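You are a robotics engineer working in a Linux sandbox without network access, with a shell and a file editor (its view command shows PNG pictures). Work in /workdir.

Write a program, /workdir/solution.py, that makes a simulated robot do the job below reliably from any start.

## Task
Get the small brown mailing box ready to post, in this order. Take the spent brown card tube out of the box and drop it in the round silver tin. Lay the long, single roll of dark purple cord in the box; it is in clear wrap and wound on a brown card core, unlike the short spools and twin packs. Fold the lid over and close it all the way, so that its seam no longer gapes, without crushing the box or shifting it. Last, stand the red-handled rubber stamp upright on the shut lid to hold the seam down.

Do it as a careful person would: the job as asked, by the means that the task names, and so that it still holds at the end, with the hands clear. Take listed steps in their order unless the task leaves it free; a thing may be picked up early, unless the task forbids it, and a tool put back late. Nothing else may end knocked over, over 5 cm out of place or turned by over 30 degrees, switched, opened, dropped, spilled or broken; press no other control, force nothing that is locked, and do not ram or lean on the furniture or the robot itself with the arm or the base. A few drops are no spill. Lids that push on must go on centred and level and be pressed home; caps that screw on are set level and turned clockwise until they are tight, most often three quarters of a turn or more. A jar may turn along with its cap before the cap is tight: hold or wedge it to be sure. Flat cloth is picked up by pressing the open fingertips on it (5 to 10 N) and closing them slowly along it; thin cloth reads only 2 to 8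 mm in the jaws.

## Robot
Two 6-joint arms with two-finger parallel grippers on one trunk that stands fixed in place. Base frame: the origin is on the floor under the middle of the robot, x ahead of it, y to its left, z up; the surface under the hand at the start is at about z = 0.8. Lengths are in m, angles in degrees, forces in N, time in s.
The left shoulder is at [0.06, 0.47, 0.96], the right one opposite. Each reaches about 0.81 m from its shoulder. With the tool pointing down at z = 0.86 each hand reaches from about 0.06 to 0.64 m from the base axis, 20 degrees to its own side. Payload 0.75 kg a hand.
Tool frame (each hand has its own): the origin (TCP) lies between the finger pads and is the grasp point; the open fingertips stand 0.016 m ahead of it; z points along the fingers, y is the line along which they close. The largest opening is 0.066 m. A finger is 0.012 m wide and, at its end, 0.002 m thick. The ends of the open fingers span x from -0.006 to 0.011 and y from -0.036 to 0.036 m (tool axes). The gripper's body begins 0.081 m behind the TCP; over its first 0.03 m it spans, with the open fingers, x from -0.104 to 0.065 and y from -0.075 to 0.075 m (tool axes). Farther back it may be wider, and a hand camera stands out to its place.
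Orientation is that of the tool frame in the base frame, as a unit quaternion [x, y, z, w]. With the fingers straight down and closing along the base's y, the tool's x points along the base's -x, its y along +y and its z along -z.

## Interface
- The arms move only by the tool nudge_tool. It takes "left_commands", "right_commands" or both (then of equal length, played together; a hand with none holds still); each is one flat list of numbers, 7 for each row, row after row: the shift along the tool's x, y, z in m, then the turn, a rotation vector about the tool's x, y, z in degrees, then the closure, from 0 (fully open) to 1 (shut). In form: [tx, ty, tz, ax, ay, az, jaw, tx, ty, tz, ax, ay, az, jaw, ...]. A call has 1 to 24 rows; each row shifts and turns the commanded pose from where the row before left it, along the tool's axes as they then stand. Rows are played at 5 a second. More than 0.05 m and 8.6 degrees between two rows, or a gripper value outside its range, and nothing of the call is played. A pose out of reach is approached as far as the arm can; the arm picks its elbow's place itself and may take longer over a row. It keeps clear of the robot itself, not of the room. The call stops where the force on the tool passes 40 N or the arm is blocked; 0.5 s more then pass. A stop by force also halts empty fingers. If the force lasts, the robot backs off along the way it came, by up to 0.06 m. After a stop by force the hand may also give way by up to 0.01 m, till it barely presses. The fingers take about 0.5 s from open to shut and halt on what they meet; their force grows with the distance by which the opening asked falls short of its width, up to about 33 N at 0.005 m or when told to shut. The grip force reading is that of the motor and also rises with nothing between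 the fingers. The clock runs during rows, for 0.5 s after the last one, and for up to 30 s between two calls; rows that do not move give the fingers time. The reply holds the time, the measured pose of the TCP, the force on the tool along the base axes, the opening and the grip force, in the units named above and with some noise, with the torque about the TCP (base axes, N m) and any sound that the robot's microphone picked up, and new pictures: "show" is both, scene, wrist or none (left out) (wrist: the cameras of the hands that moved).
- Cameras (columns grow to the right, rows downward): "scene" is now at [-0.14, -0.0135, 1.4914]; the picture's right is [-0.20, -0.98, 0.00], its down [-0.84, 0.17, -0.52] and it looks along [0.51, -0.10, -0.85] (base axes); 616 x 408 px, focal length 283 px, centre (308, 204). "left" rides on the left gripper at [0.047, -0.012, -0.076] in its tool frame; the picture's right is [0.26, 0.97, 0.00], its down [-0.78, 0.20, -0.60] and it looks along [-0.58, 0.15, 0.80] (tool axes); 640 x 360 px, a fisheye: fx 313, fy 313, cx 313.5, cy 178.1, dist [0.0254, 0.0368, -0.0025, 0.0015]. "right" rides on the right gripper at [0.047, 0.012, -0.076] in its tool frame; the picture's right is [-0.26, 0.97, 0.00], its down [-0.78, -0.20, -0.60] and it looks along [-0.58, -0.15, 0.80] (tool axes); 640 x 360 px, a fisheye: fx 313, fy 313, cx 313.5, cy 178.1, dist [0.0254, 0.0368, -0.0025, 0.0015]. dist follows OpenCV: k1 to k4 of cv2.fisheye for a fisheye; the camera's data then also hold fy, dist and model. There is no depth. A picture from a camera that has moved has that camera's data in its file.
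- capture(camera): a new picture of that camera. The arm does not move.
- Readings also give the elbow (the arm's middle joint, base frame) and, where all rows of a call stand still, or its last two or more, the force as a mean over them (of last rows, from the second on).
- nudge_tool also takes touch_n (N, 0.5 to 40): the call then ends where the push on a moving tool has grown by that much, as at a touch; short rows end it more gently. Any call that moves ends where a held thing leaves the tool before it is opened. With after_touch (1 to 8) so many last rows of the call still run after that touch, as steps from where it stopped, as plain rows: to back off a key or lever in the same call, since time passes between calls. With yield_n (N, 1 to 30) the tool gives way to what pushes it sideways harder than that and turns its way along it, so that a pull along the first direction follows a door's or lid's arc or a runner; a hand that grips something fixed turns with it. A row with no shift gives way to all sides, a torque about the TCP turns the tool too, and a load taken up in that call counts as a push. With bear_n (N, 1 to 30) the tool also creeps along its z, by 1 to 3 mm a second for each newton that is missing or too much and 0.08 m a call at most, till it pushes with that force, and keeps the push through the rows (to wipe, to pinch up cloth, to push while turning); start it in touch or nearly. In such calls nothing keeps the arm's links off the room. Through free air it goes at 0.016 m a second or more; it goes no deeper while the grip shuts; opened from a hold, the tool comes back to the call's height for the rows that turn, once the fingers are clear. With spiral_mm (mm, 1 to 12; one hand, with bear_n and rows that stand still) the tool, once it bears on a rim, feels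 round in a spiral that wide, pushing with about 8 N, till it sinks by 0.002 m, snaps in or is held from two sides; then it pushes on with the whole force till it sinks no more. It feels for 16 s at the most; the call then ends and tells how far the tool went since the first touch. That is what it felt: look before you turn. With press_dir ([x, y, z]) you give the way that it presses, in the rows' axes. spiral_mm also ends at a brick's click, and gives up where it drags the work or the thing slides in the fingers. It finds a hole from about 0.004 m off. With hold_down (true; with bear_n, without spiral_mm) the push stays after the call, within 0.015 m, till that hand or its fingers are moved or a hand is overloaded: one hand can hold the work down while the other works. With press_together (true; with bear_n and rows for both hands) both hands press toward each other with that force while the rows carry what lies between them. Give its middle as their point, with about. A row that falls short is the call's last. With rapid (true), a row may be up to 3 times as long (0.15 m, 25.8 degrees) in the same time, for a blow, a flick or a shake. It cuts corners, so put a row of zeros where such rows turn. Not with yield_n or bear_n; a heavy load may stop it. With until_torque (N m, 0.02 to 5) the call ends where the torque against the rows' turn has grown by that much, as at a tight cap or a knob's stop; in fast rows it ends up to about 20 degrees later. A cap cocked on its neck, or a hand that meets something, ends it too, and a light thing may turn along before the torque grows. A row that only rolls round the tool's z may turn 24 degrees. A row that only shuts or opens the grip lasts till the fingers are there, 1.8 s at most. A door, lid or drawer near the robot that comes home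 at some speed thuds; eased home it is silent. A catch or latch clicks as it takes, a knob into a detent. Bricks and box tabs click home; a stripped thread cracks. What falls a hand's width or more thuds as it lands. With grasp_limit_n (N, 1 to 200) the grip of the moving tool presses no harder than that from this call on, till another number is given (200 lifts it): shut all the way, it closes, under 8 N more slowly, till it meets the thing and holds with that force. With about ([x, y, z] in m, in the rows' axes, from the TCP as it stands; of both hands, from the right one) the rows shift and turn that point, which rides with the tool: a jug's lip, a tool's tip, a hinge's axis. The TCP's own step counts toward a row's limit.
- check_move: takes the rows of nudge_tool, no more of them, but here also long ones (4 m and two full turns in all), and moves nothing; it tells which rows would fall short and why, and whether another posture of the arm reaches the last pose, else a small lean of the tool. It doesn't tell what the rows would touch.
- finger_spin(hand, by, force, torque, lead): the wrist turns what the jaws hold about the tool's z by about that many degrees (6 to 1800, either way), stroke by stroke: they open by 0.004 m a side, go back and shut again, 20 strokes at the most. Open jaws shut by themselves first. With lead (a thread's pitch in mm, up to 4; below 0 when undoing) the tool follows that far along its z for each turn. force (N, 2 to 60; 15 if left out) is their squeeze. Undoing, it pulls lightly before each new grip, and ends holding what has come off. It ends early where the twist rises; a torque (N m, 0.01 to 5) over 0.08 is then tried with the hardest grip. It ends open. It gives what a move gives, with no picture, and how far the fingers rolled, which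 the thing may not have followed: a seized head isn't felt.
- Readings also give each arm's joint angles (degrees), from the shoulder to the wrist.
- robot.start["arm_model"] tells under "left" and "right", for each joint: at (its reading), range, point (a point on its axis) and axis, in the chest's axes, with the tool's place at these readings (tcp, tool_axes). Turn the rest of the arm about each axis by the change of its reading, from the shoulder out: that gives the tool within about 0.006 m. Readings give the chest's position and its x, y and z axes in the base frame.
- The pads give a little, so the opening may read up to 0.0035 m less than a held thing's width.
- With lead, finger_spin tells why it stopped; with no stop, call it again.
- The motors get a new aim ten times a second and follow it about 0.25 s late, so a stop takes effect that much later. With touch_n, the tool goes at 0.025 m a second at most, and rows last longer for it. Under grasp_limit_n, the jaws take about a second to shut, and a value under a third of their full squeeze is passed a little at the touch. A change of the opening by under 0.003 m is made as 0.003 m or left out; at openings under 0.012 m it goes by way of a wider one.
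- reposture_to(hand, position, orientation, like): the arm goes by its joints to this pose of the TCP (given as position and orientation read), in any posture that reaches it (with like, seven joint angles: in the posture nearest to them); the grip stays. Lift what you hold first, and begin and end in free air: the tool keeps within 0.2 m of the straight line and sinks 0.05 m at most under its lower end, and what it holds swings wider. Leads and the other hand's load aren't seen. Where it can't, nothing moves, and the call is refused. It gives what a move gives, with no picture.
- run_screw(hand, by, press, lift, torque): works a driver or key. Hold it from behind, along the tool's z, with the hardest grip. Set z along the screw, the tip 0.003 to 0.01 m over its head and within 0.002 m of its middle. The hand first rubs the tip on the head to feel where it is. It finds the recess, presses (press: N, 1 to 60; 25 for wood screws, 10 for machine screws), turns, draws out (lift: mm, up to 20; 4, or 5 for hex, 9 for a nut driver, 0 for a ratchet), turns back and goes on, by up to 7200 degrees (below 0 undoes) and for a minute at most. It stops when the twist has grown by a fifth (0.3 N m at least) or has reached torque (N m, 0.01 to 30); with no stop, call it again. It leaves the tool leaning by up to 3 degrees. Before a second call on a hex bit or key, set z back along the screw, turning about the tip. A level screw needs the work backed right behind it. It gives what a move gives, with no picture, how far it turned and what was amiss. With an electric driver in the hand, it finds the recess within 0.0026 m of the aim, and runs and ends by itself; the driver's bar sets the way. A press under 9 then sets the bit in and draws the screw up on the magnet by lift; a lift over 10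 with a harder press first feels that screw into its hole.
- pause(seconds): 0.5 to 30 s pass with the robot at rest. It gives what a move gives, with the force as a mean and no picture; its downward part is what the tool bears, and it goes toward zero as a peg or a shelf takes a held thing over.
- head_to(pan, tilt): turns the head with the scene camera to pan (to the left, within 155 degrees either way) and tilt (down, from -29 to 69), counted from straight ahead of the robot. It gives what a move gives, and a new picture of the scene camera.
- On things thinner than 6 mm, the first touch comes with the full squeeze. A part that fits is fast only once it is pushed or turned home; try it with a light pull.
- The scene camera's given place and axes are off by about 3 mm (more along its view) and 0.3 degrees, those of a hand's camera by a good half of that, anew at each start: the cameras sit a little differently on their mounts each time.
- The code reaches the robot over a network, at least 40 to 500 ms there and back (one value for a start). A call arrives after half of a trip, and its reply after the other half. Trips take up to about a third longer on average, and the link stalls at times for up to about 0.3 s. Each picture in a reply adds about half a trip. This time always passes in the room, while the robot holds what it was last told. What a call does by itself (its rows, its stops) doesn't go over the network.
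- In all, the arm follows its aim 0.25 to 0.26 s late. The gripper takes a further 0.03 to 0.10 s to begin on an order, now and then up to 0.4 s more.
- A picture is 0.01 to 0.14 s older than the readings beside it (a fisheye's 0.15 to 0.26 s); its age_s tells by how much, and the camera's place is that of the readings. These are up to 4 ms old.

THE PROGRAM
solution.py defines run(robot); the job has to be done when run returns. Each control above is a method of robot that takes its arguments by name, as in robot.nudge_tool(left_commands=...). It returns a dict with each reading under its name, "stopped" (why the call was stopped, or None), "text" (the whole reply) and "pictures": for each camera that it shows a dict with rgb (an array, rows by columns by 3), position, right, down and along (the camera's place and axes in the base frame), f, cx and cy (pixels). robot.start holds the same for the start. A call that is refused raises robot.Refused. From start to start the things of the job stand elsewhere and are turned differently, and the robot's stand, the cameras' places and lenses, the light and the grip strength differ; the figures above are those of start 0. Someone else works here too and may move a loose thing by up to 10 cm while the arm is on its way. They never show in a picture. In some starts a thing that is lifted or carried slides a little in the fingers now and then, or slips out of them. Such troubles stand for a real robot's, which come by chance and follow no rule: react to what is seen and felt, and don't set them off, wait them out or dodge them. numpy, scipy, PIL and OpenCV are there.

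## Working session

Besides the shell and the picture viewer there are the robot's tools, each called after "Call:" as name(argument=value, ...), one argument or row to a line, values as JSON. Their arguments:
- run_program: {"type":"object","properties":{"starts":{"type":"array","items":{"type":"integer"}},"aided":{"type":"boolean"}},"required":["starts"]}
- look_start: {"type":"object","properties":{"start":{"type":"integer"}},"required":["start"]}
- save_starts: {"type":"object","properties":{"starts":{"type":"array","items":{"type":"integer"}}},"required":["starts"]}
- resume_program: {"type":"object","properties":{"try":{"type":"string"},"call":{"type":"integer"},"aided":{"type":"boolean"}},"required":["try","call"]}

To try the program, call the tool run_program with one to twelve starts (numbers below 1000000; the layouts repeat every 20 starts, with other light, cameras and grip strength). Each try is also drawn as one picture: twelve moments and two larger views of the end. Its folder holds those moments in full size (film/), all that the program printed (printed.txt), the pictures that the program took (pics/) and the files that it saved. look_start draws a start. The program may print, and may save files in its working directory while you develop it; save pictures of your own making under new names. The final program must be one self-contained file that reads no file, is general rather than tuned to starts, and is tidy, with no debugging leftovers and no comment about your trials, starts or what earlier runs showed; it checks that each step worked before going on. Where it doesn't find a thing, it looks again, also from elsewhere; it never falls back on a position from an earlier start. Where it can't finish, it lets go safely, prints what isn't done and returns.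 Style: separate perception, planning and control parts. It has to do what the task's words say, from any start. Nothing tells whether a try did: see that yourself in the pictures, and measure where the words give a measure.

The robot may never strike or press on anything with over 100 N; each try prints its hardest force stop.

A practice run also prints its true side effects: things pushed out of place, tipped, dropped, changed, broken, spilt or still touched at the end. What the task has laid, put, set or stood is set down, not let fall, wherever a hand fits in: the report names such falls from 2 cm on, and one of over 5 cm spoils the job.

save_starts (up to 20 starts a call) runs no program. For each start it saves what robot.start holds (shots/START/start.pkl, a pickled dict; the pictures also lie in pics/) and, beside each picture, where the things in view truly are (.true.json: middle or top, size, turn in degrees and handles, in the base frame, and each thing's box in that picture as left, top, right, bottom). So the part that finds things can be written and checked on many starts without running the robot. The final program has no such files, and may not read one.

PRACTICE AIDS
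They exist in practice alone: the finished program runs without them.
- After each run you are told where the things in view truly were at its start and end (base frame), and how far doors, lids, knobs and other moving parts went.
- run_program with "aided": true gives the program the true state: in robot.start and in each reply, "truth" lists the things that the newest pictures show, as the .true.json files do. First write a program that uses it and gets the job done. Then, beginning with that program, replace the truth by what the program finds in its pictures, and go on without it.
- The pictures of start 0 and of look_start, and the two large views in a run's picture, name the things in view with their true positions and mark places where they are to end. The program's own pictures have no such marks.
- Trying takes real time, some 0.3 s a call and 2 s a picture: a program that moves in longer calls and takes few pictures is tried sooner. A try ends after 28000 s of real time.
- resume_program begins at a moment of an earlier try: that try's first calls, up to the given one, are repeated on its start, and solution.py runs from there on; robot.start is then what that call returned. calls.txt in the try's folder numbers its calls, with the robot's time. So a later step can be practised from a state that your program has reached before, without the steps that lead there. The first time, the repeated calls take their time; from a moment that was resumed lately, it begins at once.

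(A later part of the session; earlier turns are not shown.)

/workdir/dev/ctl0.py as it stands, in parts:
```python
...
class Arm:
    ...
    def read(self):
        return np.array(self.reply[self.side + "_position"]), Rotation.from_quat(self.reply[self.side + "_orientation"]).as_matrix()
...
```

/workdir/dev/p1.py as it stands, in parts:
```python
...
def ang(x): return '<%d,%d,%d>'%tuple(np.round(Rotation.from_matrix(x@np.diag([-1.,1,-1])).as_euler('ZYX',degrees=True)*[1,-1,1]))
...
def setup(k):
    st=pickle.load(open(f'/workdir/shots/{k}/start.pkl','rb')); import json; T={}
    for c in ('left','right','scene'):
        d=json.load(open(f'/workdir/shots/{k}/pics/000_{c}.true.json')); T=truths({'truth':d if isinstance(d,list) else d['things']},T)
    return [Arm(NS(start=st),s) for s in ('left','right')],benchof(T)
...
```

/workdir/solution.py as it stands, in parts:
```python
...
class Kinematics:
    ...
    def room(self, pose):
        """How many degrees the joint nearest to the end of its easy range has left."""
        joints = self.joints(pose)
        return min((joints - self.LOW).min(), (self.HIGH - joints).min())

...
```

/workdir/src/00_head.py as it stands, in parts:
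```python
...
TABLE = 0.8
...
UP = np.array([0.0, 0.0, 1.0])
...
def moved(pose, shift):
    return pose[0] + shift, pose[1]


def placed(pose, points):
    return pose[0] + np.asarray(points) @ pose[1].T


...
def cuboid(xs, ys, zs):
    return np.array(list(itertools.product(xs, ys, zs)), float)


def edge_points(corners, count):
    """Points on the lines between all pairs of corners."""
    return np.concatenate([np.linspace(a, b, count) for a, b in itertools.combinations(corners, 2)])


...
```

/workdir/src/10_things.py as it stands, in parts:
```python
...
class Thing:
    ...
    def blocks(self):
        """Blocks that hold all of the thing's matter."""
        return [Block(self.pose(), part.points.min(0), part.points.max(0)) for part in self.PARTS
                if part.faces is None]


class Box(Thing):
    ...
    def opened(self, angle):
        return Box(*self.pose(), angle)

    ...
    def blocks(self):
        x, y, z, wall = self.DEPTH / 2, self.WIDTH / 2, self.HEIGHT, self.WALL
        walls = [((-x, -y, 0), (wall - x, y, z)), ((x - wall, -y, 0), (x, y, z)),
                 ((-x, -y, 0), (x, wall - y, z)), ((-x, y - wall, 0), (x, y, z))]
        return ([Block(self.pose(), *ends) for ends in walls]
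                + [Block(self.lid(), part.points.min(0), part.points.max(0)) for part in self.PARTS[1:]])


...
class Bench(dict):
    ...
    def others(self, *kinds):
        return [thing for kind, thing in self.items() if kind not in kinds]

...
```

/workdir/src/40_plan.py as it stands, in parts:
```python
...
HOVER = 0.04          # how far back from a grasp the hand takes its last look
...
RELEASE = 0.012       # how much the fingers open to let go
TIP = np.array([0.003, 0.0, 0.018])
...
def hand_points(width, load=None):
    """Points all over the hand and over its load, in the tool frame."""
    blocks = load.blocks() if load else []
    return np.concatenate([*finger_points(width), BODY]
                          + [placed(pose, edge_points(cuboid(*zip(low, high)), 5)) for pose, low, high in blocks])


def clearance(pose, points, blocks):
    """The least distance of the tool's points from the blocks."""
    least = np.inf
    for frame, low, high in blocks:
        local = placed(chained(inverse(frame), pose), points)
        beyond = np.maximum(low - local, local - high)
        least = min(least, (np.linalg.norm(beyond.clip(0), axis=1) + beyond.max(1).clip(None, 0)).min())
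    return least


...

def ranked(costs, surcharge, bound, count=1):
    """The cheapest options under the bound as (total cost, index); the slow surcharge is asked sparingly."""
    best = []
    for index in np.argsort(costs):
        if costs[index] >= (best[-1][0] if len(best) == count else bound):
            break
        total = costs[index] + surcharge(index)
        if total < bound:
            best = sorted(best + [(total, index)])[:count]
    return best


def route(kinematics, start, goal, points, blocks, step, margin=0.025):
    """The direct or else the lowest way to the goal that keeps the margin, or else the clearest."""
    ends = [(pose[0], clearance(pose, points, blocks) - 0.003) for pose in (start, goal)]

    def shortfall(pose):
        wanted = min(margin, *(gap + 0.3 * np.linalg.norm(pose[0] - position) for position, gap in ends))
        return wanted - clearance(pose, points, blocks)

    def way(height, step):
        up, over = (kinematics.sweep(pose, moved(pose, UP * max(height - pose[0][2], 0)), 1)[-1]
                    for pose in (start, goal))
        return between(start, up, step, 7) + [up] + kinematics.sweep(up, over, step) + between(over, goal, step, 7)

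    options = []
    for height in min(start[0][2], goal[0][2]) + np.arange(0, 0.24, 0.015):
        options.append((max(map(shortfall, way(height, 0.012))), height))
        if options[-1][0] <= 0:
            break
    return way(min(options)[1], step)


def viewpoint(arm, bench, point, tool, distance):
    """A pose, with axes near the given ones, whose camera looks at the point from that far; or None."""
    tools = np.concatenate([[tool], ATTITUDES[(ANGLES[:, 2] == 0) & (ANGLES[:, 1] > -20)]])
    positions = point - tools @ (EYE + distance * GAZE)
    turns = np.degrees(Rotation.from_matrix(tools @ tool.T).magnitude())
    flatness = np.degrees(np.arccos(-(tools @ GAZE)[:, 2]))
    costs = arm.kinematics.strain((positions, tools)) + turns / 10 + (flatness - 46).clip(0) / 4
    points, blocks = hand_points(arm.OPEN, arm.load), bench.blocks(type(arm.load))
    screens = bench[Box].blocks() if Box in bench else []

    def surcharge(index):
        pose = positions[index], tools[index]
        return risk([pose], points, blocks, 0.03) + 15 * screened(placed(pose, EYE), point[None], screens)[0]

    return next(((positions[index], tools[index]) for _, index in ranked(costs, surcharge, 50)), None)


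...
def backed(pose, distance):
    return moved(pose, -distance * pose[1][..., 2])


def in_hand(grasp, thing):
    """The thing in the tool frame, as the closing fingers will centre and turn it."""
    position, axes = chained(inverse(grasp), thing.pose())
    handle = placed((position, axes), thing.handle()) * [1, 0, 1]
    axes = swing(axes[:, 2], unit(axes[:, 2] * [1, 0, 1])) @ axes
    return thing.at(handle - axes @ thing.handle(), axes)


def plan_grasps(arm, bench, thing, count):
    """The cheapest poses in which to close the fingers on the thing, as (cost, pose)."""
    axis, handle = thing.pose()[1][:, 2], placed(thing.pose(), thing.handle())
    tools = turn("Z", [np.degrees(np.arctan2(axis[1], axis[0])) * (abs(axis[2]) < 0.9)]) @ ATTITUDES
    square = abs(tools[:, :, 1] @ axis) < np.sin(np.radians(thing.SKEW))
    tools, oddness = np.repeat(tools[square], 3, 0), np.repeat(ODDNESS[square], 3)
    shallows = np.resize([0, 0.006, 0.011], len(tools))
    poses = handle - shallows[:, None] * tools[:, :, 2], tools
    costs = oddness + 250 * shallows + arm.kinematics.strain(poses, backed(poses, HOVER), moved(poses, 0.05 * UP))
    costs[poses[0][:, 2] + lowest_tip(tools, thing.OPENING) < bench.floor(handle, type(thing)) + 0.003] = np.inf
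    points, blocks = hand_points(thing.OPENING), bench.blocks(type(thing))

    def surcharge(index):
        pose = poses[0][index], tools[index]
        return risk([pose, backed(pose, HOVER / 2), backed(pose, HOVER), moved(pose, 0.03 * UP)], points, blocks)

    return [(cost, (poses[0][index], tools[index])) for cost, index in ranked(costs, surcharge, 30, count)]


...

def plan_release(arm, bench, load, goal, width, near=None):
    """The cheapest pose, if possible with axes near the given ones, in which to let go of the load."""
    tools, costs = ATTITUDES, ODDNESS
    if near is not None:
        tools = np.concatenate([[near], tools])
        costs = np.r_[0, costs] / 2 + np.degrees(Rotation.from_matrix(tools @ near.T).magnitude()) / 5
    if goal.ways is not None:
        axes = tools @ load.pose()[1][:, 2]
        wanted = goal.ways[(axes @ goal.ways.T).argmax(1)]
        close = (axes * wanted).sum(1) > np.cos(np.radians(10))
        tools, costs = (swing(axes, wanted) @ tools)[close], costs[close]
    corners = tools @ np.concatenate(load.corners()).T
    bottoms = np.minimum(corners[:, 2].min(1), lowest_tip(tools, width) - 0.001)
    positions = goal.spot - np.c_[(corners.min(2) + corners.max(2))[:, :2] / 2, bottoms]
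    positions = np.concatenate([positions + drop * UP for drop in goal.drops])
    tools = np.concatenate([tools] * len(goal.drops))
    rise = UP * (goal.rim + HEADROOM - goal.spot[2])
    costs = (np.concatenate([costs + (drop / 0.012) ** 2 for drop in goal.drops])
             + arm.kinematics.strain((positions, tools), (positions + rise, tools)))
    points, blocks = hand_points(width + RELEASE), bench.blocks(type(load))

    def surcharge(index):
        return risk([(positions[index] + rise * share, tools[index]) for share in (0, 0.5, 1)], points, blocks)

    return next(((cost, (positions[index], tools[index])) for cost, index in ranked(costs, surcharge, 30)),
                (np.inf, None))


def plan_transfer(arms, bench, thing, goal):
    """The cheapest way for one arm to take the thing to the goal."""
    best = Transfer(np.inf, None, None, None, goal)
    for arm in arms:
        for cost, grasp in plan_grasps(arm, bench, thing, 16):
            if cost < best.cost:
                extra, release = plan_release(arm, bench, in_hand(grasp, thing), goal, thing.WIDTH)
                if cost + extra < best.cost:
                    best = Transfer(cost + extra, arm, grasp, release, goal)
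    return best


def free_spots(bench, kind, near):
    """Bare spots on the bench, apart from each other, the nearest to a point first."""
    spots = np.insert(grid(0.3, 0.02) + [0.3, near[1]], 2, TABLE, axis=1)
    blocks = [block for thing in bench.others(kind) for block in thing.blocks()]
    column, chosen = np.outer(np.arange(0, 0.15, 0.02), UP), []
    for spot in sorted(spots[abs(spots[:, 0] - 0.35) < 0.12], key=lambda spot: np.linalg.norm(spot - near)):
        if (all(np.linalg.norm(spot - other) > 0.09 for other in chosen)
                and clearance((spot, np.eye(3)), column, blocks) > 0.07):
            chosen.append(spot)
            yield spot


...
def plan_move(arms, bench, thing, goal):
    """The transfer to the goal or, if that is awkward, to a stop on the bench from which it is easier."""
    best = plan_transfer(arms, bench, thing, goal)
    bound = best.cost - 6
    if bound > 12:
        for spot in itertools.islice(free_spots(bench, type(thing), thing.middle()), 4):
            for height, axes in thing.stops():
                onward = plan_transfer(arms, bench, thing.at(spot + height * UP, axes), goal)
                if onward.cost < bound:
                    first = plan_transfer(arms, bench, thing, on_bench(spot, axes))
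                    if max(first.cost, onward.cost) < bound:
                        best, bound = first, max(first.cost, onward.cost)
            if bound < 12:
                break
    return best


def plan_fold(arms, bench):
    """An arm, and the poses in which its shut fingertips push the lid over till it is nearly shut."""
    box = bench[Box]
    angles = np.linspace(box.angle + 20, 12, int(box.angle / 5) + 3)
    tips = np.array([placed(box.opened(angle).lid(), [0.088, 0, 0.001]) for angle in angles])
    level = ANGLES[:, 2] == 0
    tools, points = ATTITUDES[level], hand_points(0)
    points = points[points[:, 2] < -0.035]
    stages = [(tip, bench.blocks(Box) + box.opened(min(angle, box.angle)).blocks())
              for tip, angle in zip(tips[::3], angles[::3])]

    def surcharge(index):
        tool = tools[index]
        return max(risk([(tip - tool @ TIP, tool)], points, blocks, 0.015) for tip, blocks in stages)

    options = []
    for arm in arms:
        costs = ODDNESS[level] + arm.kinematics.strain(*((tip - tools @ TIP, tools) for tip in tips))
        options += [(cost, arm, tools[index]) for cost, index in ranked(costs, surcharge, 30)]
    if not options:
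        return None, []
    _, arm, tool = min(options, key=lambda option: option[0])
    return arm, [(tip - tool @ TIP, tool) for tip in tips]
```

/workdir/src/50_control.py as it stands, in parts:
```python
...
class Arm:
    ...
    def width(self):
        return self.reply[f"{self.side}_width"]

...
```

```bash
cd /workdir; cat src/50_control.py src/60_job.py
```

```text
# ======================================================================== control


class Slipped(Exception):
    """The load has left the fingers."""


class Arm:
    """One arm, moved by the true pose of its tool; load is what it holds, in the tool frame.

    Each joint has to be led by its PLAY in the way that it moves; sag is what it falls short by
    beyond that, and offsets are what the pictures show its reading to be off by.
    """

    PLAY = np.array([0.2, 0.7, 0.55, 0.2, 0.2, 0.25])
    OPEN = 0.066

    def __init__(self, robot, side):
        self.robot, self.side, self.reply, self.load = robot, side, robot.start, None
        self.kinematics = Kinematics(robot.start, side)
        self.offsets, self.sag, self.way = np.zeros(6), np.zeros(6), np.zeros(6)
        self.aim = self.kinematics.joints(self.reading())
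        self.jaw = float(np.clip(1 - self.width() / self.OPEN, 0, 1))
        self.home = np.array([0.22, np.copysign(0.45, self.kinematics.shoulder[1]), 1.05]), attitude(0)

    def width(self):
        return self.reply[f"{self.side}_width"]

    def reading(self):
        return (np.array(self.reply[f"{self.side}_position"]),
                Rotation.from_quat(self.reply[f"{self.side}_orientation"]).as_matrix())

    def joints(self):
        return self.kinematics.joints(self.reading()) + self.offsets

    def pose(self):
        return self.kinematics.pose(self.joints())

    def holds(self, thing):
        return thing.WIDTHS[0] < self.width() < thing.WIDTHS[1]

    def play(self, rows, **options):
        """Play one call; returns whether it ran to its end."""
        commands = {f"{self.side}_commands": np.ravel([[*row, self.jaw] for row in rows]).astype(float).tolist()}
        self.reply = self.robot.nudge_tool(**commands, **{"show": "none", **options})
        stopped = self.reply["stopped"]
        if stopped or "bear_n" in options:
            self.aim = self.kinematics.joints(self.reading())
            self.way[:], self.sag[:] = 0, 0
        if self.load and stopped:
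            self.reply = self.robot.pause(seconds=1.0)
        if self.load and not self.holds(self.load):
            raise Slipped
        return not stopped

    def wait(self, rows=1, **options):
        return self.play(np.zeros((rows, 6)), **options)

    def follow(self, poses, free=True):
        """Go through the poses, a row each; returns whether nothing stopped it.

        At the end of a move through free air the arm learns its sag.
        """
        joints, aim, rows = self.joints(), self.kinematics.pose(self.aim), []
        for pose in poses:
            goal = self.kinematics.joints(pose)
            self.way = np.clip(self.way + (goal - joints) / 0.15, -1, 1)
            joints, self.aim = goal, goal - self.offsets + self.sag + self.PLAY * self.way
            for position, axes in between(aim, self.kinematics.pose(self.aim), 0.049, 8.4):
                rows.append([*(position - aim[0]) @ aim[1], *rotation_vector(aim[1].T @ axes)])
                aim = position, axes
        if not all(self.play(rows[first:first + 24]) for first in range(0, len(rows), 24)):
            return False
        if free:
            self.sag = np.clip(self.sag + 0.7 * (joints - self.joints()), -2, 2)
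        return True

    def go(self, pose, step=0.008):
        return self.follow(between(self.pose(), pose, step, 4))

    def settle(self, pose, tolerance=0.002):
        """Go to the pose, and make up for what the soft joints fall short by."""
        for _ in range(3):
            if np.linalg.norm(self.pose()[0] - pose[0]) < tolerance:
                break
            if not self.go(pose, 0.006):
                return False
        return True

    def rise(self, height):
        return self.follow(self.kinematics.sweep(self.pose(), moved(self.pose(), height * UP), 0.008))

    def bear_down(self, depth, force):
        """Sink by feel, by the depth and a little more at most, and press with the force."""
        self.wait(min(int(depth / 0.0032) + 4, 24), bear_n=force, press_dir=(-UP @ self.pose()[1]).tolist())

    def grip(self, width, force=15.0):
        jaw = float(np.clip(1 - width / self.OPEN, 0, 1))
        if jaw != self.jaw:
            self.jaw = jaw
            self.wait(2, grasp_limit_n=force)

    def let_go(self):
        self.load = None
        self.grip(self.width() + RELEASE)

    def look(self, spread):
        """The view of the hand's camera, in which the joints' offsets may be off by the spread."""
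        self.wait(show="wrist")
        view = HandView(self.reply["pictures"][self.side], self.kinematics, self.reading(), self.offsets, self.width())
        view.spread = spread
        return view


# ======================================================================== the job

# How far the joints' offsets may be off: before any look, after one elsewhere, and after one close by.
UNKNOWN = np.array([1.2, 1.2, 1.5, 2.0, 2.0, 3.0])
ROUGH = np.array([0.4, 0.4, 0.4, 1.0, 1.0, 1.0])
FINE = np.array([0.15, 0.15, 0.15, 0.3, 0.3, 0.3])
SEEN = 0.5            # the least rating of a sighting that is believed
SHUT = 2.5            # the most that the lid's angle may measure when it is shut


class Unfinished(Exception):
    """The job can't go on."""


def in_tin(bench):
    spot = np.r_[bench[Tin].state[:2], TABLE + Tin.FLOOR]
    return Goal(spot, None, (0.005, 0.011, 0.017, 0.035), TABLE + Tin.HEIGHT, Tin)


def in_box(bench):
    pose = bench[Box].pose()
    return Goal(placed(pose, [0.004, 0, Box.FLOOR]), np.outer([1, -1], pose[1][:, 1]), (0,), TABLE + Box.HEIGHT, Box)


def on_lid(bench):
    spot = placed(bench[Box].opened(0).lid(), [0.069, 0, 0.001])
    return Goal(spot, UP[None], (0,), spot[2], Box)


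def arrived(bench, thing, goal):
    """Whether the thing rests, pointing as it should, in or on the goal's landmark."""
    corners, axis = np.concatenate(thing.corners()), thing.pose()[1][:, 2]
    if goal.rim > goal.spot[2]:
        return bench[goal.landmark].inset(corners).min() > -0.006 and corners[:, 2].max() < goal.rim + 0.003
    return np.linalg.norm((thing.middle() - goal.spot)[:2]) < 0.02 and (goal.ways @ axis).max() > 0.98


class Job:
    def __init__(self, robot):
        self.robot, self.bench = robot, Bench()
        self.arms = [Arm(robot, side) for side in ("left", "right")]
        self.steps = [("drop the card tube in the tin", lambda: self.deliver(Tube, in_tin)),
                      ("lay the roll of cord in the box", lambda: self.deliver(Roll, in_box)),
                      ("close the lid", self.shut_lid),
                      ("stand the stamp on the lid", lambda: self.deliver(Stamp, on_lid))]

    # ---------------------------------------------------------------- getting about

    def travel(self, arm, goal):
        for other in self.arms:
            if other is not arm and goal is not arm.home:
                self.park(other)
        points, blocks = hand_points(arm.width(), arm.load), self.bench.blocks(type(arm.load))
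        for _ in range(3):
            if arm.follow(route(arm.kinematics, arm.pose(), goal, points, blocks, 0.015 if arm.load else 0.03)):
                return
        raise Unfinished(f"the {arm.side} arm is blocked")

    def park(self, arm):
        if np.linalg.norm(arm.pose()[0] - arm.home[0]) > 0.06:
            self.travel(arm, arm.home)

    def nearest_arm(self, point):
        """The arm that holds something or else the one nearest to the point, and easy axes for its tool there."""
        arm = min(self.arms, key=lambda arm: (not arm.load, np.linalg.norm(point - arm.kinematics.shoulder)))
        x, y, _ = point - arm.kinematics.shoulder
        return arm, attitude(np.degrees(np.arctan2(y, x)), 15)

    # ---------------------------------------------------------------- looking

    def look_at(self, arm, point, tool, distance, spread):
        pose = viewpoint(arm, self.bench, point, tool, distance)
        if pose:
            self.travel(arm, pose)
            if not arm.load:
                arm.grip(arm.OPEN)
        return self.look(arm, spread)

    def look(self, arm, spread):
        """The hand's view; it also shows where the hand's load is now."""
        view = arm.look(spread)
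        if arm.load:
            sighting = find_in_hand(view, arm.load)
            if sighting.rating > 0.35:
                arm.load = sighting.thing
            self.bench[type(arm.load)] = arm.load.at(*chained(arm.pose(), arm.load.pose()))
        return view

    def overview(self, pan=0, tilt=52):
        return View(self.robot.head_to(pan=pan, tilt=tilt)["pictures"]["scene"])

    def further_views(self, near):
        """Views from the head, and then from the hands over all of the bench, nearest to a point first."""
        for arm in self.arms:
            if not arm.load:
                self.park(arm)
        for pan, tilt in ((0, 52), (25, 42), (-25, 42)):
            yield self.overview(pan, tilt)
        spots = cuboid((0.28, 0.44), np.arange(-0.4, 0.41, 0.16), [TABLE + 0.02])
        for spot in sorted(spots, key=lambda spot: np.linalg.norm(spot - near)):
            arm, tool = self.nearest_arm(spot)
            if not arm.load:
                yield self.look_at(arm, spot, tool, 0.3, FINE)

    def search(self, kind):
        """Put the thing on the bench wherever it seems to be, and yield each time, till no view is left."""
        near = self.bench[kind].middle() if kind in self.bench else np.r_[WORK_AREA.mean(0), TABLE]
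        for view in self.further_views(near):
            sighting = find(view, self.bench, kind, near, 1.0)
            if sighting.rating > SEEN:
                self.bench[kind] = sighting.thing
                yield
        raise Unfinished(f"the {kind.NAME} is nowhere to be seen")

    def survey(self):
        for arm in self.arms:
            self.park(arm)
        view, middle = self.overview(), np.r_[WORK_AREA.mean(0), TABLE]
        for kind in (Box, Tin, Stamp, Roll):
            sighting = find(view, self.bench, kind, middle, 1.0)
            if sighting.rating > SEEN:
                self.bench[kind] = sighting.thing
            else:
                next(self.search(kind))
        self.bench[Tube] = Tube(placed(self.bench[Box].pose(), UP * (Box.FLOOR + Tube.LENGTH / 2)))

    def sight(self, arm, kind, tool):
        """Look at the box or the tin and learn the arm's offsets from it; returns the view."""
        hints = self.search(kind)
        while True:
            known = arm.offsets.any()
            view = self.look_at(arm, self.bench[kind].middle() + 0.015 * UP, tool, 0.25 if kind is Box else 0.19,
                                ROUGH if known and kind is Tin else UNKNOWN)
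            sighting = align(view, self.bench, kind, 0.03, (-4, 0, 4) if known else (-8, -4, 0, 4, 8))
            if sighting.rating > SEEN:
                self.bench[kind], arm.offsets = sighting.thing, sighting.error
                view.error, view.spread = sighting.error, FINE / 3
                return view
            next(hints)

    def inspect(self, arm, kind, tool):
        """Find a portable thing from close by; returns the arm that saw it."""
        hints = self.search(kind)
        while True:
            point = self.bench[kind].middle()
            holder = self.bench.holder(point)
            view = self.sight(arm, holder, tool) if holder else self.look_at(arm, point, tool, 0.19, FINE)
            sighting = find(view, self.bench, kind, point, 0.13)
            if sighting.rating > SEEN:
                self.bench[kind] = sighting.thing
                return arm
            next(hints)
            arm, tool = self.nearest_arm(self.bench[kind].middle())

    def still_there(self, arm, view, kind, tolerance):
        """Whether the hand's view shows the thing about where it was; if so, it corrects the arm's offsets."""
        sighting = align(view, self.bench, kind, 0.015)
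        there = sighting.rating > SEEN and np.linalg.norm(view.tool(sighting.error)[0] - view.tool()[0]) < tolerance
        if there:
            arm.offsets = sighting.error
        return there

    def unmoved(self, kind):
        """Whether the head's camera shows the thing where it was."""
        point = self.bench[kind].middle()
        sighting = find(self.overview(), self.bench, kind, point, 0.03)
        return sighting.rating > SEEN and np.linalg.norm(sighting.thing.middle() - point) < 0.008

    # ---------------------------------------------------------------- handling

    def pick(self, arm, kind, grasp, tolerance):
        """Take the thing, unless it has gone from its place; returns whether the hand has it."""
        thing, hover = self.bench[kind], backed(grasp, HOVER)
        arm.grip(thing.OPENING)
        self.travel(arm, hover)
        if not (arm.settle(hover, 0.004) and self.still_there(arm, self.look(arm, ROUGH), kind, tolerance)):
            return False
        if arm.settle(backed(grasp, HOVER / 2 + 0.005)) and arm.settle(grasp):
            arm.grip(0, thing.SQUEEZE)
            if arm.holds(thing):
                arm.load = in_hand(arm.pose(), thing)
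                arm.rise(0.025)
                return True
            arm.grip(thing.OPENING)
        arm.go(hover)
        return False

    def put(self, arm, goal_on, tool):
        """Set the load down at the goal and let go of it; returns whether that could be done."""
        kind = type(arm.load)
        for _ in range(5):
            goal = goal_on(self.bench)
            _, release = plan_release(arm, self.bench, arm.load, goal, arm.width(), tool)
            if not release:
                return False
            self.travel(arm, over_rim(release, arm.load, goal))
            view, tool = self.look(arm, ROUGH), release[1]
            if goal.landmark and not (self.still_there(arm, view, goal.landmark, 0.015) or self.unmoved(goal.landmark)):
                self.sight(arm, goal.landmark, tool)
                continue
            _, release = plan_release(arm, self.bench, arm.load, goal, arm.width(), tool)
            if release and degrees_between(tool, release[1]) < 12 and self.lower(arm, release, goal):
                self.bench[kind] = arm.load.at(*chained(arm.pose(), arm.load.pose()))
                arm.let_go()
                arm.rise(goal.rim - goal.spot[2] + 0.04)
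                return True
        return False

    def lower(self, arm, release, goal):
        """Bring the load down to the release; if it meets something on the way, go back up."""
        hover = over_rim(release, arm.load, goal)
        arm.go(hover)
        if not arm.settle(moved(hover, -0.008 * UP)):
            return False
        if goal.drops[0]:
            arm.go(release, 0.006)
        else:
            arm.bear_down(arm.pose()[0][2] - release[0][2], 3)
        if arm.pose()[0][2] - release[0][2] < 0.01:
            return True
        arm.go(hover)
        return False

    def put_aside(self, arm):
        """Set the load down on a bare spot of the bench, the way up that it is best held."""
        thing = arm.load.at(*chained(arm.pose(), arm.load.pose()))
        for spot in itertools.islice(free_spots(self.bench, type(thing), thing.middle()), 4):
            for _, axes in sorted(thing.STANCES, key=lambda stance: -stance[1][:, 2] @ thing.axes[:, 2])[:1]:
                if self.put(arm, lambda bench: on_bench(spot, axes), arm.pose()[1]):
                    return
        raise Unfinished(f"there is no room to set the {thing.NAME} down")

    def note_slip(self, arm):
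        """Expect the load on whatever is under the hand, and take the hand away from it."""
        kind, point = type(arm.load), placed(arm.pose(), arm.load.middle())
        height, axes = kind.STANCES[0]
        self.bench[kind], arm.load = kind(np.r_[point[:2], self.bench.floor(point, kind) + height], axes), None
        arm.rise(0.05)

    # ---------------------------------------------------------------- the steps

    def deliver(self, kind, goal_on):
        """Bring a thing to its goal, from wherever it is or gets to, till a look shows it there."""
        plan = plan_transfer(self.arms, self.bench, self.bench[kind], goal_on(self.bench))
        arm, tool = (plan.arm, plan.grasp[1]) if plan.arm else self.nearest_arm(self.bench[kind].middle())
        offsets_at_box = {}
        for attempt in range(14):
            if plan.arm is arm and arm not in offsets_at_box and self.bench.holder(self.bench[kind].middle()) is None:
                self.sight(arm, Box, plan.release[1])
                offsets_at_box[arm] = arm.offsets
            arm = self.inspect(arm, kind, tool)
            goal = goal_on(self.bench)
            if arrived(self.bench, self.bench[kind], goal):
                return
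            plan = plan_move(self.arms, self.bench, self.bench[kind], goal)
            if not plan.arm:
                raise Unfinished(f"no hand can get at the {kind.NAME}")
            seen_as_taken = plan.arm is arm and degrees_between(tool, plan.grasp[1]) < 35
            arm, tool = plan.arm, plan.grasp[1]
            try:
                if seen_as_taken and self.pick(arm, kind, plan.grasp, 0.007 + 0.001 * attempt):
                    tool = plan.release[1]
                    if plan.goal.landmark is Box:
                        arm.offsets = offsets_at_box.get(arm, arm.offsets)
                    if not self.put(arm, goal_on if plan.goal is goal else lambda bench: plan.goal, tool):
                        self.put_aside(arm)
            except Slipped:
                self.note_slip(arm)
        raise Unfinished(f"the {kind.NAME} would not get to its place")

    def shut_lid(self):
        """Fold the lid over with a fingertip and press it home, till a look shows it shut."""
        for force in (4, 6, 8):
            arm, stroke = plan_fold(self.arms, self.bench)
            if not arm:
                raise Unfinished("no hand can get at the lid")
            arm.grip(0, 5)
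            self.travel(arm, stroke[0])
            if arm.follow(stroke, free=False):
                arm.bear_down(0.025, force)
            self.bench[Box] = self.bench[Box].opened(0)
            arm.rise(0.04)
            self.sight(arm, Box, attitude(np.copysign(90, -arm.home[0][1]), 20))
            if self.bench[Box].angle < SHUT:
                return
        raise Unfinished("the lid would not shut")

    def do(self):
        self.survey()
        while self.steps:
            self.steps[0][1]()
            self.steps.pop(0)

    def withdraw(self):
        """Leave both hands empty and clear of the things."""
        for arm in self.arms:
            try:
                if arm.load:
                    self.put_aside(arm)
            except Slipped:
                self.note_slip(arm)
            except Unfinished:
                arm.bear_down(0.06, 3)
                arm.let_go()
                arm.rise(0.06)
        for arm in self.arms:
            self.park(arm)


def run(robot):
    job = Job(robot)
    for stage in (job.do, job.withdraw):
        try:
            stage()
        except (Unfinished, Slipped, robot.Refused) as trouble:
            print(f"Stopped: {trouble}.")
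    print("Not done: " + "; ".join(name for name, _ in job.steps) + "." if job.steps else "The box is ready to post.")
```

```bash
cd /workdir; cat dev/p1.py dev/v.py dev/mk.sh dev/trace.py dev/rec.py dev/lib.py; cat /tmp/bash_jobs.1000/c06f301ea8e0/stdout | tail -30
```

```text
from v import *
from types import SimpleNamespace as NS
def ang(x): return '<%d,%d,%d>'%tuple(np.round(Rotation.from_matrix(x@np.diag([-1.,1,-1])).as_euler('ZYX',degrees=True)*[1,-1,1]))
def show(p): return '%.1f %s %s -> %s%s'%(p.cost,p.arm.side[0],ang(p.grasp[1]),ang(p.release[1]),'' if p.goal.landmark else ' STOP%s'%p.goal.spot[:2].round(2)) if p.arm else 'NONE'
def setup(k):
    st=pickle.load(open(f'/workdir/shots/{k}/start.pkl','rb')); import json; T={}
    for c in ('left','right','scene'):
        d=json.load(open(f'/workdir/shots/{k}/pics/000_{c}.true.json')); T=truths({'truth':d if isinstance(d,list) else d['things']},T)
    return [Arm(NS(start=st),s) for s in ('left','right')],benchof(T)
if __name__=='__main__':
  for k in range(20):
    arms,B=setup(k)
    if len(B)<5: print(k,'missing'); continue
    t0=time.time(); o=[show(plan_move(arms,B,B[Tube],in_tin(B)))]; del B[Tube]; o.append(show(plan_move(arms,B,B[Roll],in_box(B)))); del B[Roll]
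    a,s=plan_fold(arms,B); o.append(a.side[0]+ang(s[0][1])); B[Box]=B[Box].opened(0); o.append(show(plan_move(arms,B,B[Stamp],on_lid(B))))
    print(k,'%.2f'%B[Box].state[1],' | '.join(o),'%.0fs'%(time.time()-t0))
import sys,pickle,time; sys.path.insert(0,'/workdir/dev')
from lib import load; globals().update(load()); exec(open('/workdir/dev/truth.py').read())
np.set_printoptions(suppress=True,linewidth=200)
def reading(s,h): return np.array(s[h+'_position']),Rotation.from_quat(s[h+'_orientation']).as_matrix()
def hview(log,s,h,offsets=np.zeros(6)):
    v=HandView(s['pictures'][h],Kinematics(log[0],h),reading(s,h),np.array(offsets,float),s[h+'_width']); v.rgb=s['pictures'][h]['rgb']; return v
def draw(v,things,z=1.5,pts=(),text=''):
    im=cv2.resize(v.rgb[...,::-1],None,fx=z,fy=z,interpolation=cv2.INTER_CUBIC)
    dot=lambda q,c,r=3: cv2.circle(im,tuple(np.round(((q.clip(-999,9999)+.5)*z-.5)*4).astype(int)),r,c,-1,cv2.LINE_AA,2)
    for t in things:
        o=Outline(v,t,2 if v.fisheye is None else 4); sh=v.sees(o.pixels)
        for q,s_ in zip(o.pixels,sh): dot(q,(0,255,0) if s_ else (0,0,255))
    for p in pts: dot(v.project(np.array(p)),(0,255,255),10)
    cv2.putText(im,text,(4,16),0,.55,(0,255,255),2)
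    return im
def sheet(ims,c,f='/workdir/dev/m.png'):
    ims=list(ims); h=max(i.shape[0] for i in ims); w=max(i.shape[1] for i in ims)
    ims=[cv2.copyMakeBorder(i,0,h-i.shape[0],0,w-i.shape[1],0) for i in ims]
    while len(ims)%c: ims.append(ims[0]*0)
    cv2.imwrite(f,np.vstack([np.hstack(ims[i:i+c]) for i in range(0,len(ims),c)]))
def getlog(r): return pickle.load(open(f'/workdir/runs/{r}/log.pkl','rb'))
def calib(v,things,reach=36):
    best=None
    for roll in range(-8,9,4):
        v.error=np.r_[0.,0,0,0,0,roll]; v.spread=np.array([1.5,1.5,2,2,2,2.])
        sc=slide_onto(v,things[0],reach,priors_of(v,things[:1]))
        if best is None or sc>best[0]: best=(sc,v.error.copy())
    v.error=best[1]; pr=priors_of(v,things); pr[:6]=0; v.spread=np.array([1.5,1.5,2,2,2,4.])
    refine(v,things[:1],pr[:13],(10,8,5)); return refine(v,things,pr)
def sview(s):
    v=View(s['pictures']['scene']); v.rgb=s['pictures']['scene']['rgb']; return v
def alltruth(log,upto=None):
    T={}
    for s in log[::-1]: T=truths(s,T)
    if upto is not None:
        for s in log[:upto+1]: T=truths(s,T)
    return T
SCENES=[('006_start0',3),('006_start1',3),('006_start2',3),('006_start5',3),('011_start3',4),('011_start8',4),('011_start17',4)]
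KIND=dict(box=Box,tin=Tin,roll=Roll,stamp=Stamp,tube=Tube)
def benchof(T): return Bench({KIND[k]:t for k,t in T.items()})
def cal(log,c,h):
    v=hview(log,log[c],h); v.spread=np.array([1.5,1.5,2,2,2,4.]); return align(v,benchof(alltruth(log,c)),Box,.03,(-8,-4,0,4,8)).error
#!/bin/bash
# mk.sh [extras] -> traced solution.py ; mk.sh final -> clean
cd /workdir
if [ "$1" = final ]; then cat src/*.py > solution.py; else cat src/*.py dev/trace.py "$@" dev/rec.py > solution.py; fi
python3 -m py_compile solution.py && wc -l solution.py


def _trace():
    import time
    def fmt(x):
        if isinstance(x, Sighting): return 'S(%.2f %s)' % (x.rating, fmt(x.thing))
        if isinstance(x, Transfer): return 'T(%.1f %s %s -> %s %s)' % (x.cost, x.arm and x.arm.side, fmt(x.grasp), fmt(x.release), fmt(x.goal.landmark))
        if isinstance(x, Box): return 'Box%s yaw %.1f lid %.1f' % (x.state[:2].round(4), rotation_vector(x.pose()[1])[2], x.angle)
        if isinstance(x, Thing): return '%s%s z%s' % (type(x).__name__, x.pose()[0].round(4), x.pose()[1][:, 2].round(2))
        if isinstance(x, type): return x.__name__
        if isinstance(x, Arm): return x.side
        if isinstance(x, np.ndarray) and x.shape == (3, 3):
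            a = Rotation.from_matrix(x @ np.diag([-1., 1, -1])).as_euler('ZYX', degrees=True); return '<%d,%d,%d>' % tuple(np.round(a * [1, -1, 1]))
        if isinstance(x, np.ndarray): return str(x.round(3))
        if isinstance(x, Goal): return ''
        if isinstance(x, tuple): return '(' + ' '.join(fmt(y) for y in x) + ')'
        if isinstance(x, (float, np.floating)): return '%.3f' % x
        return str(x) if isinstance(x, (bool, np.bool_, int, str, type(None))) else ''
    def wrap(owner, name, args=True):
        f = owner[name] if isinstance(owner, dict) else getattr(owner, name)
        def g(*a, **k):
            t = time.process_time(); r = f(*a, **k); extra = ''
            if name in ('find', 'align') and r.error is not None and isinstance(a[0], HandView): extra = ' d%s e%s' % (((a[0].tool(r.error)[0] - a[0].tool()[0]) * 1e3).round(0), r.error.round(1))
            if name in ('find', 'align', 'find_in_hand'): REC.log[-1].setdefault('seen', []).append((name, r.rating, r.thing and (type(r.thing).__name__, r.thing.state, r.thing.axes), r.error))
            if isinstance(a[0], Arm) and not isinstance(owner, dict): extra = ' at %s w%.3f F%s' % (a[0].pose()[0].round(4), a[0].width(), np.round(a[0].reply[a[0].side + '_force']))
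            print(' %3d %s %s => %s%s %.0fs' % (len(REC.log) - 1, name, ' '.join(filter(None, map(fmt, a))) if args else '', fmt(r), extra, time.process_time() - t)); return r
        if isinstance(owner, dict): owner[name] = g
        else: setattr(owner, name, g)
    for n in ('find', 'align'): wrap(globals(), n, False)
    for n in ('find_in_hand',): wrap(globals(), n)
    for n in ('plan_move',): wrap(globals(), n, False)
    for n in ('settle', 'bear_down', 'grip', 'rise'): wrap(Arm, n)
    for n in ('travel', 'pick', 'put', 'lower', 'note_slip', 'unmoved', 'put_aside'): wrap(Job, n)
    play = Arm.play
    def p(self, rows, **o):
        n = len(REC.log)
        try: return play(self, rows, **o)
        finally:
            s = REC.log[n]; snd = [l for l in s['text'].splitlines() if 'sound' in l.lower() or 'hear' in l.lower()]
            if s['stopped'] or snd: print('! %d %s %s' % (n, s['stopped'], snd))
    Arm.play = p
_trace()


class _Recorder:
    def __init__(self, robot):
        self._r = robot; self.start = robot.start; self.Refused = robot.Refused; self.log = []
        self._add('start', {}, robot.start)
    def _add(self, name, kw, s):
        d = {k: v for k, v in s.items() if k not in ('pictures',)}
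        d['pictures'] = {c: dict(p) for c, p in s.get('pictures', {}).items()}
        d['call'] = (name, kw); self.log.append(d)
    def __getattr__(self, name):
        f = getattr(self._r, name)
        def g(**kw):
            s = f(**kw); self._add(name, kw, s); return s
        return g
_run = run
def run(robot):
    import pickle, traceback
    np.set_printoptions(suppress=True, linewidth=200)
    r = _Recorder(robot); globals()['REC'] = r
    import io, contextlib
    buf = io.StringIO(); tb = None
    with contextlib.redirect_stdout(buf):
        try: _run(r)
        except Exception: tb = traceback.format_exc()
    open('out.txt', 'w').write(buf.getvalue() + (tb or ''))
    print('\n'.join(l[:200] for l in buf.getvalue().splitlines() if not l.startswith(('left', 'right', ' ', '#')))[-900:])
    if tb: print(tb[-500:])
    pickle.dump(r.log, open('log.pkl', 'wb'))
import glob
def load(*names):
    src=''.join(open(f).read() for f in sorted(glob.glob('/workdir/src/*.py')) if not names or f.split('/')[-1][:2] in names)
    g={}; exec(compile(src,'solution_src','exec'),g); return g
```

```bash
cd /workdir/dev; cat > p2.py <<'E'
from p1 import *
import cProfile,pstats
arms,B=setup(0); print(len(hand_points(.04)),len(B.blocks()))
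for kind,g in ((Tube,in_tin),(Roll,in_box)):
  for arm in arms:
    t0=time.time(); gs=plan_grasps(arm,B,B[kind],16); print(kind.NAME,arm.side,[(round(c,1),ang(p[1])) for c,p in gs],time.time()-t0,flush=True)
    for c,p in gs[:2]:
        t0=time.time(); c,r=plan_release(arm,B,in_hand(p,B[kind]),g(B),kind.WIDTH); print(c,r and ang(r[1]),time.time()-t0,flush=True)
  del B[kind]
E
timeout 300 python3 -u p2.py
```

```text
1188 25
card tube left [(np.float64(2.6), '<-120,26,0>'), (np.float64(3.6), '<-120,26,0>'), (np.float64(3.9), '<-105,18,-8>'), (np.float64(4.5), '<-120,34,0>'), (np.float64(4.6), '<-60,18,-24>'), (np.float64(4.6), '<-135,34,8>'), (np.float64(4.7), '<-15,-6,-16>'), (np.float64(4.7), '<-105,26,-8>'), (np.float64(4.7), '<0,-6,-16>'), (np.float64(4.8), '<-45,10,-24>'), (np.float64(4.8), '<60,-30,0>'), (np.float64(4.9), '<-120,26,0>'), (np.float64(4.9), '<-60,10,-24>'), (np.float64(5.0), '<-75,18,-16>'), (np.float64(5.1), '<30,-22,-8>'), (np.float64(5.1), '<-30,2,-24>')] 1.6131031513214111
inf None 0.026031017303466797
inf None 0.02157759666442871
card tube right [(np.float64(2.6), '<120,26,0>'), (np.float64(3.6), '<120,26,0>'), (np.float64(3.7), '<105,18,8>'), (np.float64(4.5), '<120,34,0>'), (np.float64(4.6), '<15,-6,16>'), (np.float64(4.6), '<60,18,24>'), (np.float64(4.6), '<135,34,-8>'), (np.float64(4.7), '<105,26,8>'), (np.float64(4.7), '<0,-6,16>'), (np.float64(4.8), '<45,10,24>'), (np.float64(4.8), '<-60,-30,0>'), (np.float64(4.9), '<120,26,0>'), (np.float64(4.9), '<60,10,24>'), (np.float64(4.9), '<135,26,0>'), (np.float64(5.0), '<75,18,16>'), (np.float64(5.0), '<105,18,8>')] 1.5644400119781494
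2.8627109092031926 <30,10,0> 0.9927480220794678
2.373801703496858 <30,10,0> 0.6688437461853027
roll of cord left [(np.float64(2.7), '<0,10,0>'), (np.float64(3.0), '<0,2,0>'), (np.float64(3.8), '<-180,10,0>'), (np.float64(3.9), '<0,18,0>'), (np.float64(4.0), '<0,10,0>'), (np.float64(4.0), '<0,-6,0>'), (np.float64(4.1), '<-180,2,0>'), (np.float64(4.2), '<0,2,0>'), (np.float64(4.6), '<-180,-6,0>'), (np.float64(4.8), '<0,10,-8>'), (np.float64(4.9), '<0,26,0>'), (np.float64(5.0), '<-180,18,0>'), (np.float64(5.0), '<-180,10,0>'), (np.float64(5.3), '<-180,-14,0>'), (np.float64(5.4), '<0,10,8>'), (np.float64(5.4), '<-180,2,0>')] 0.15399503707885742
inf None 0.03963494300842285
inf None 0.057703495025634766
roll of cord right [] 0.0027081966400146484
```

```bash
cd /workdir; python3 - <<'E'
s=open('src/40_plan.py').read()
a=s.index('def clearance('); b=s.index('def ranked(')
s=s[:a]+'''class Room:
    """How far each place over the bench is from the nearest of some blocks, up to FAR."""

    CELL, UNIT, FAR = 0.002, 0.0002, 0.035
    CORNER, LAST = np.array([0.1, -0.64, TABLE - 0.01]), np.array([240, 640, 135])

    def __init__(self, blocks):
        self.gaps = np.full(self.LAST + 1, self.FAR / self.UNIT, np.uint8)
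        for (position, axes), low, high in blocks:
            corners = placed((position, axes), cuboid(*zip(low, high)))
            span = tuple(map(slice, self.cells(corners.min(0) - self.FAR), self.cells(corners.max(0) + self.FAR) + 1))
            lines = [first + self.CELL * cells for first, cells in zip(self.CORNER - position, np.ogrid[span])]
            squares = 0
            for axis, least, most in zip(axes.T, low, high):
                along = sum(np.float32(line * share) for line, share in zip(lines, axis) if abs(share) > 1e-4)
                squares = squares + np.maximum(least - along, along - most).clip(0) ** 2
            self.gaps[span] = np.minimum(self.gaps[span], np.sqrt(squares) / self.UNIT)

    def cells(self, points):
        return np.rint((points - self.CORNER) / self.CELL).astype(int).clip(0, self.LAST)

    def clearance(self, pose, points):
        """The least distance of the tool's points from the blocks."""
        return self.gaps[tuple(self.cells(placed(pose, points)).T)].min() * self.UNIT

    def risk(self, poses, points, margin=0.011):
        """What it costs that the tool comes nearer to the blocks than the margin."""
        gap = np.inf
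        for pose in poses:
            gap = min(gap, self.clearance(pose, points))
            if gap < 0.001:
                return np.inf
        return 16 * max(0, 1 - gap / margin) ** 1.5


'''+s[b:]
s=s.replace('def route(kinematics, start, goal, points, blocks, step, margin=0.025):','def route(kinematics, start, goal, points, room, step, margin=0.025):')
s=s.replace('clearance(pose, points, blocks) - 0.003','room.clearance(pose, points) - 0.003').replace('wanted - clearance(pose, points, blocks)','wanted - room.clearance(pose, points)')
s=s.replace('points, blocks = hand_points(arm.OPEN, arm.load), bench.blocks(type(arm.load))','points, room = hand_points(arm.OPEN, arm.load), Room(bench.blocks(type(arm.load)))')
s=s.replace('return risk([pose], points, blocks, 0.03)','return room.risk([pose], points, 0.03)')
s=s.replace('def plan_grasps(arm, bench, thing, count):','def plan_grasps(arm, bench, room, thing, count):')
s=s.replace('points, blocks = hand_points(thing.OPENING), bench.blocks(type(thing))','points = hand_points(thing.OPENING)')
s=s.replace('return risk([pose, backed(pose, HOVER / 2), backed(pose, HOVER), moved(pose, 0.03 * UP)], points, blocks)','return room.risk([pose, backed(pose, HOVER / 2), backed(pose, HOVER), moved(pose, 0.03 * UP)], points)')
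s=s.replace('def plan_release(arm, bench, load, goal, width, near=None):','def plan_release(arm, room, load, goal, width, near=None):')
s=s.replace('points, blocks = hand_points(width + RELEASE), bench.blocks(type(load))','points = hand_points(width + RELEASE)')
s=s.replace('return risk([(positions[index] + rise * share, tools[index]) for share in (0, 0.5, 1)], points, blocks)','return room.risk([(positions[index] + rise * share, tools[index]) for share in (0, 0.5, 1)], points)')
s=s.replace('def plan_transfer(arms, bench, thing, goal):','def plan_transfer(arms, bench, room, thing, goal):')
s=s.replace('plan_grasps(arm, bench, thing, 16)','plan_grasps(arm, bench, room, thing, 16)').replace('plan_release(arm, bench, in_hand','plan_release(arm, room, in_hand')
s=s.replace('''    best = plan_transfer(arms, bench, thing, goal)
''','''    room = Room(bench.blocks(type(thing)))
    best = plan_transfer(arms, bench, room, thing, goal)
''').replace('plan_transfer(arms, bench, thing.at','plan_transfer(arms, bench, room, thing.at').replace('plan_transfer(arms, bench, thing, on_bench','plan_transfer(arms, bench, room, thing, on_bench')
s=s.replace('''    blocks = [block for thing in bench.others(kind) for block in thing.blocks()]
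    column, chosen = np.outer(np.arange(0, 0.15, 0.02), UP), []
''','''    taken = np.concatenate([edge_points(corners, 8) for thing in bench.others(kind) for corners in thing.corners()])
    chosen = []
''').replace('''        if (all(np.linalg.norm(spot - other) > 0.09 for other in chosen)
                and clearance((spot, np.eye(3)), column, blocks) > 0.07):
''','''        if (all(np.linalg.norm(spot - other) > 0.09 for other in chosen)
                and np.linalg.norm((taken - spot)[:, :2], axis=1).min() > 0.07):
''')
s=s.replace('''    stages = [(tip, bench.blocks(Box) + box.opened(min(angle, box.angle)).blocks())
''','''    stages = [(tip, Room(bench.blocks(Box) + box.opened(min(angle, box.angle)).blocks()))
''').replace('max(risk([(tip - tool @ TIP, tool)], points, blocks, 0.015) for tip, blocks in stages)','max(room.risk([(tip - tool @ TIP, tool)], points, 0.015) for tip, room in stages)')
open('src/40_plan.py','w').write(s)
s=open('src/60_job.py').read()
s=s.replace('points, blocks = hand_points(arm.width(), arm.load), self.bench.blocks(type(arm.load))','points, room = hand_points(arm.width(), arm.load), Room(self.bench.blocks(type(arm.load)))').replace('goal, points, blocks, 0.015','goal, points, room, 0.015')
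s=s.replace('''            goal = goal_on(self.bench)
            _, release = plan_release(arm, self.bench,''','''            goal, room = goal_on(self.bench), Room(self.bench.blocks(kind))
            _, release = plan_release(arm, room,''').replace('plan_release(arm, self.bench,','plan_release(arm, room,')
s=s.replace('plan = plan_transfer(self.arms, self.bench, self.bench[kind], goal_on(self.bench))','plan = plan_transfer(self.arms, self.bench, Room(self.bench.blocks(kind)), self.bench[kind], goal_on(self.bench))')
open('src/60_job.py','w').write(s)
E
cd dev; cat > p2.py <<'E'
from p1 import *
import cProfile,pstats
arms,B=setup(0); print(len(hand_points(.04)),len(B.blocks()))
for kind,g in ((Tube,in_tin),(Roll,in_box)):
  t0=time.time(); room=Room(B.blocks(kind)); print('room',time.time()-t0, B[kind].pose())
  for arm in arms:
    t0=time.time(); gs=plan_grasps(arm,B,room,B[kind],16); print(kind.NAME,arm.side,[(float(round(c,1)),ang(p[1])) for c,p in gs],time.time()-t0,flush=True)
    for c,p in gs[:2]:
        t0=time.time(); L=in_hand(p,B[kind]); c,r=plan_release(arm,room,L,g(B),kind.WIDTH); print(c,r and ang(r[1]),time.time()-t0,L.pose()[0],L.pose()[1][:,2],flush=True)
  del B[kind]
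E
timeout 300 python3 -u p2.py; cat truth.py
```

```text
1188 25
room 0.05606222152709961 (array([0.39 , 0.   , 0.825]), array([[1., 0., 0.],
       [0., 1., 0.],
       [0., 0., 1.]]))
card tube left [(2.9, '<-120,26,0>'), (3.6, '<-120,26,0>'), (4.3, '<-105,18,-8>'), (4.5, '<-135,34,8>'), (4.6, '<-60,18,-24>'), (4.7, '<-15,-6,-16>'), (4.7, '<0,-6,-16>'), (4.8, '<-45,10,-24>'), (4.8, '<60,-30,0>'), (4.9, '<-105,26,-8>'), (4.9, '<-120,26,0>'), (4.9, '<-60,10,-24>'), (4.9, '<-120,34,0>'), (5.0, '<-75,18,-16>'), (5.1, '<-135,26,0>'), (5.1, '<30,-22,-8>')] 0.05205655097961426
inf None 0.02128148078918457 [0.00526045 0.         0.01078553] [-0.43837115  0.         -0.89879405]
inf None 0.02083110809326172 [0.00526045 0.         0.01678553] [-0.43837115  0.         -0.89879405]
card tube right [(2.9, '<120,26,0>'), (3.6, '<120,26,0>'), (4.1, '<105,18,8>'), (4.5, '<135,34,-8>'), (4.6, '<15,-6,16>'), (4.6, '<60,18,24>'), (4.7, '<0,-6,16>'), (4.8, '<45,10,24>'), (4.8, '<-60,-30,0>'), (4.9, '<135,26,0>'), (4.9, '<105,26,8>'), (4.9, '<120,26,0>'), (4.9, '<60,10,24>'), (4.9, '<120,34,0>'), (5.0, '<75,18,16>'), (5.0, '<105,18,8>')] 0.05087757110595703
3.5699417295884457 <0,18,0> 0.057349205017089844 [0.00526045 0.         0.01078553] [-0.43837115  0.         -0.89879405]
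2.573623914485851 <30,10,0> 0.038565635681152344 [0.00526045 0.         0.01678553] [-0.43837115  0.         -0.89879405]
room 0.03841423988342285 (array([0.43530133, 0.172     , 0.81515184]), array([[-0.01745241,  0.        ,  0.9998477 ],
       [ 0.        ,  1.        ,  0.        ],
       [-0.9998477 ,  0.        , -0.01745241]]))
roll of cord left [(2.7, '<0,10,0>'), (3.0, '<0,2,0>'), (3.8, '<-180,10,0>'), (3.9, '<0,18,0>'), (4.0, '<0,10,0>'), (4.1, '<-180,2,0>'), (4.2, '<0,2,0>'), (4.6, '<-180,-6,0>'), (4.7, '<0,-6,0>'), (4.8, '<0,10,-8>'), (4.9, '<0,26,0>'), (5.0, '<-180,18,0>'), (5.0, '<-180,10,0>'), (5.3, '<-180,-14,0>'), (5.4, '<0,10,8>'), (5.4, '<-180,2,0>')] 0.006674528121948242
inf None 0.0033600330352783203 [0.    0.    0.006] [-0.98162718  0.          0.190809  ]
inf None 0.0033109188079833984 [-0.     0.     0.006] [-0.99862953  0.          0.05233596]
roll of cord right [] 0.002266407012939453
def truths(s, old=None):
    T={t['name']:t for t in s.get('truth',[]) if 'size' in t and 'centre' in t}; o=dict(old or {})
    l=[t for t in s.get('truth',[]) if t['name']=='mailing box lid']
    if l:
        p=l[0]['pivot']; a=l[0]['axis']; yaw=np.degrees(np.arctan2(a[0],-a[1]))
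        if 'kraft mailing box' in T: yaw=T['kraft mailing box']['yaw']-90
        c=np.array(p)-turn('Z',[yaw])@Box.HINGE
        o['box']=Box([c[0],c[1],.8],turn('Z',[yaw]),l[0]['now'])
    if 'spent card core' in T: t=T['spent card core']; o['tube']=Tube(t['centre'],turn('ZY',[t['yaw']+90,t['tilt']]))
    if 'scrap tin' in T: o['tin']=Tin([*T['scrap tin']['centre'][:2],.8])
    if 'rubber stamp' in T: t=T['rubber stamp']; o['stamp']=Stamp([*t['centre'][:2],t['foot_top_z'][0]],turn('Z',[t['yaw']+90]))
    if 'wrapped purple cone' in T: t=T['wrapped purple cone']; A=turn('ZY',[t['yaw']+90,t['tilt']]); o['roll']=Roll(t['centre']-.0087*A[:,2]-.004*A[:,1],A)
    for t in o.values(): t.spread[:]=0
    return o
```

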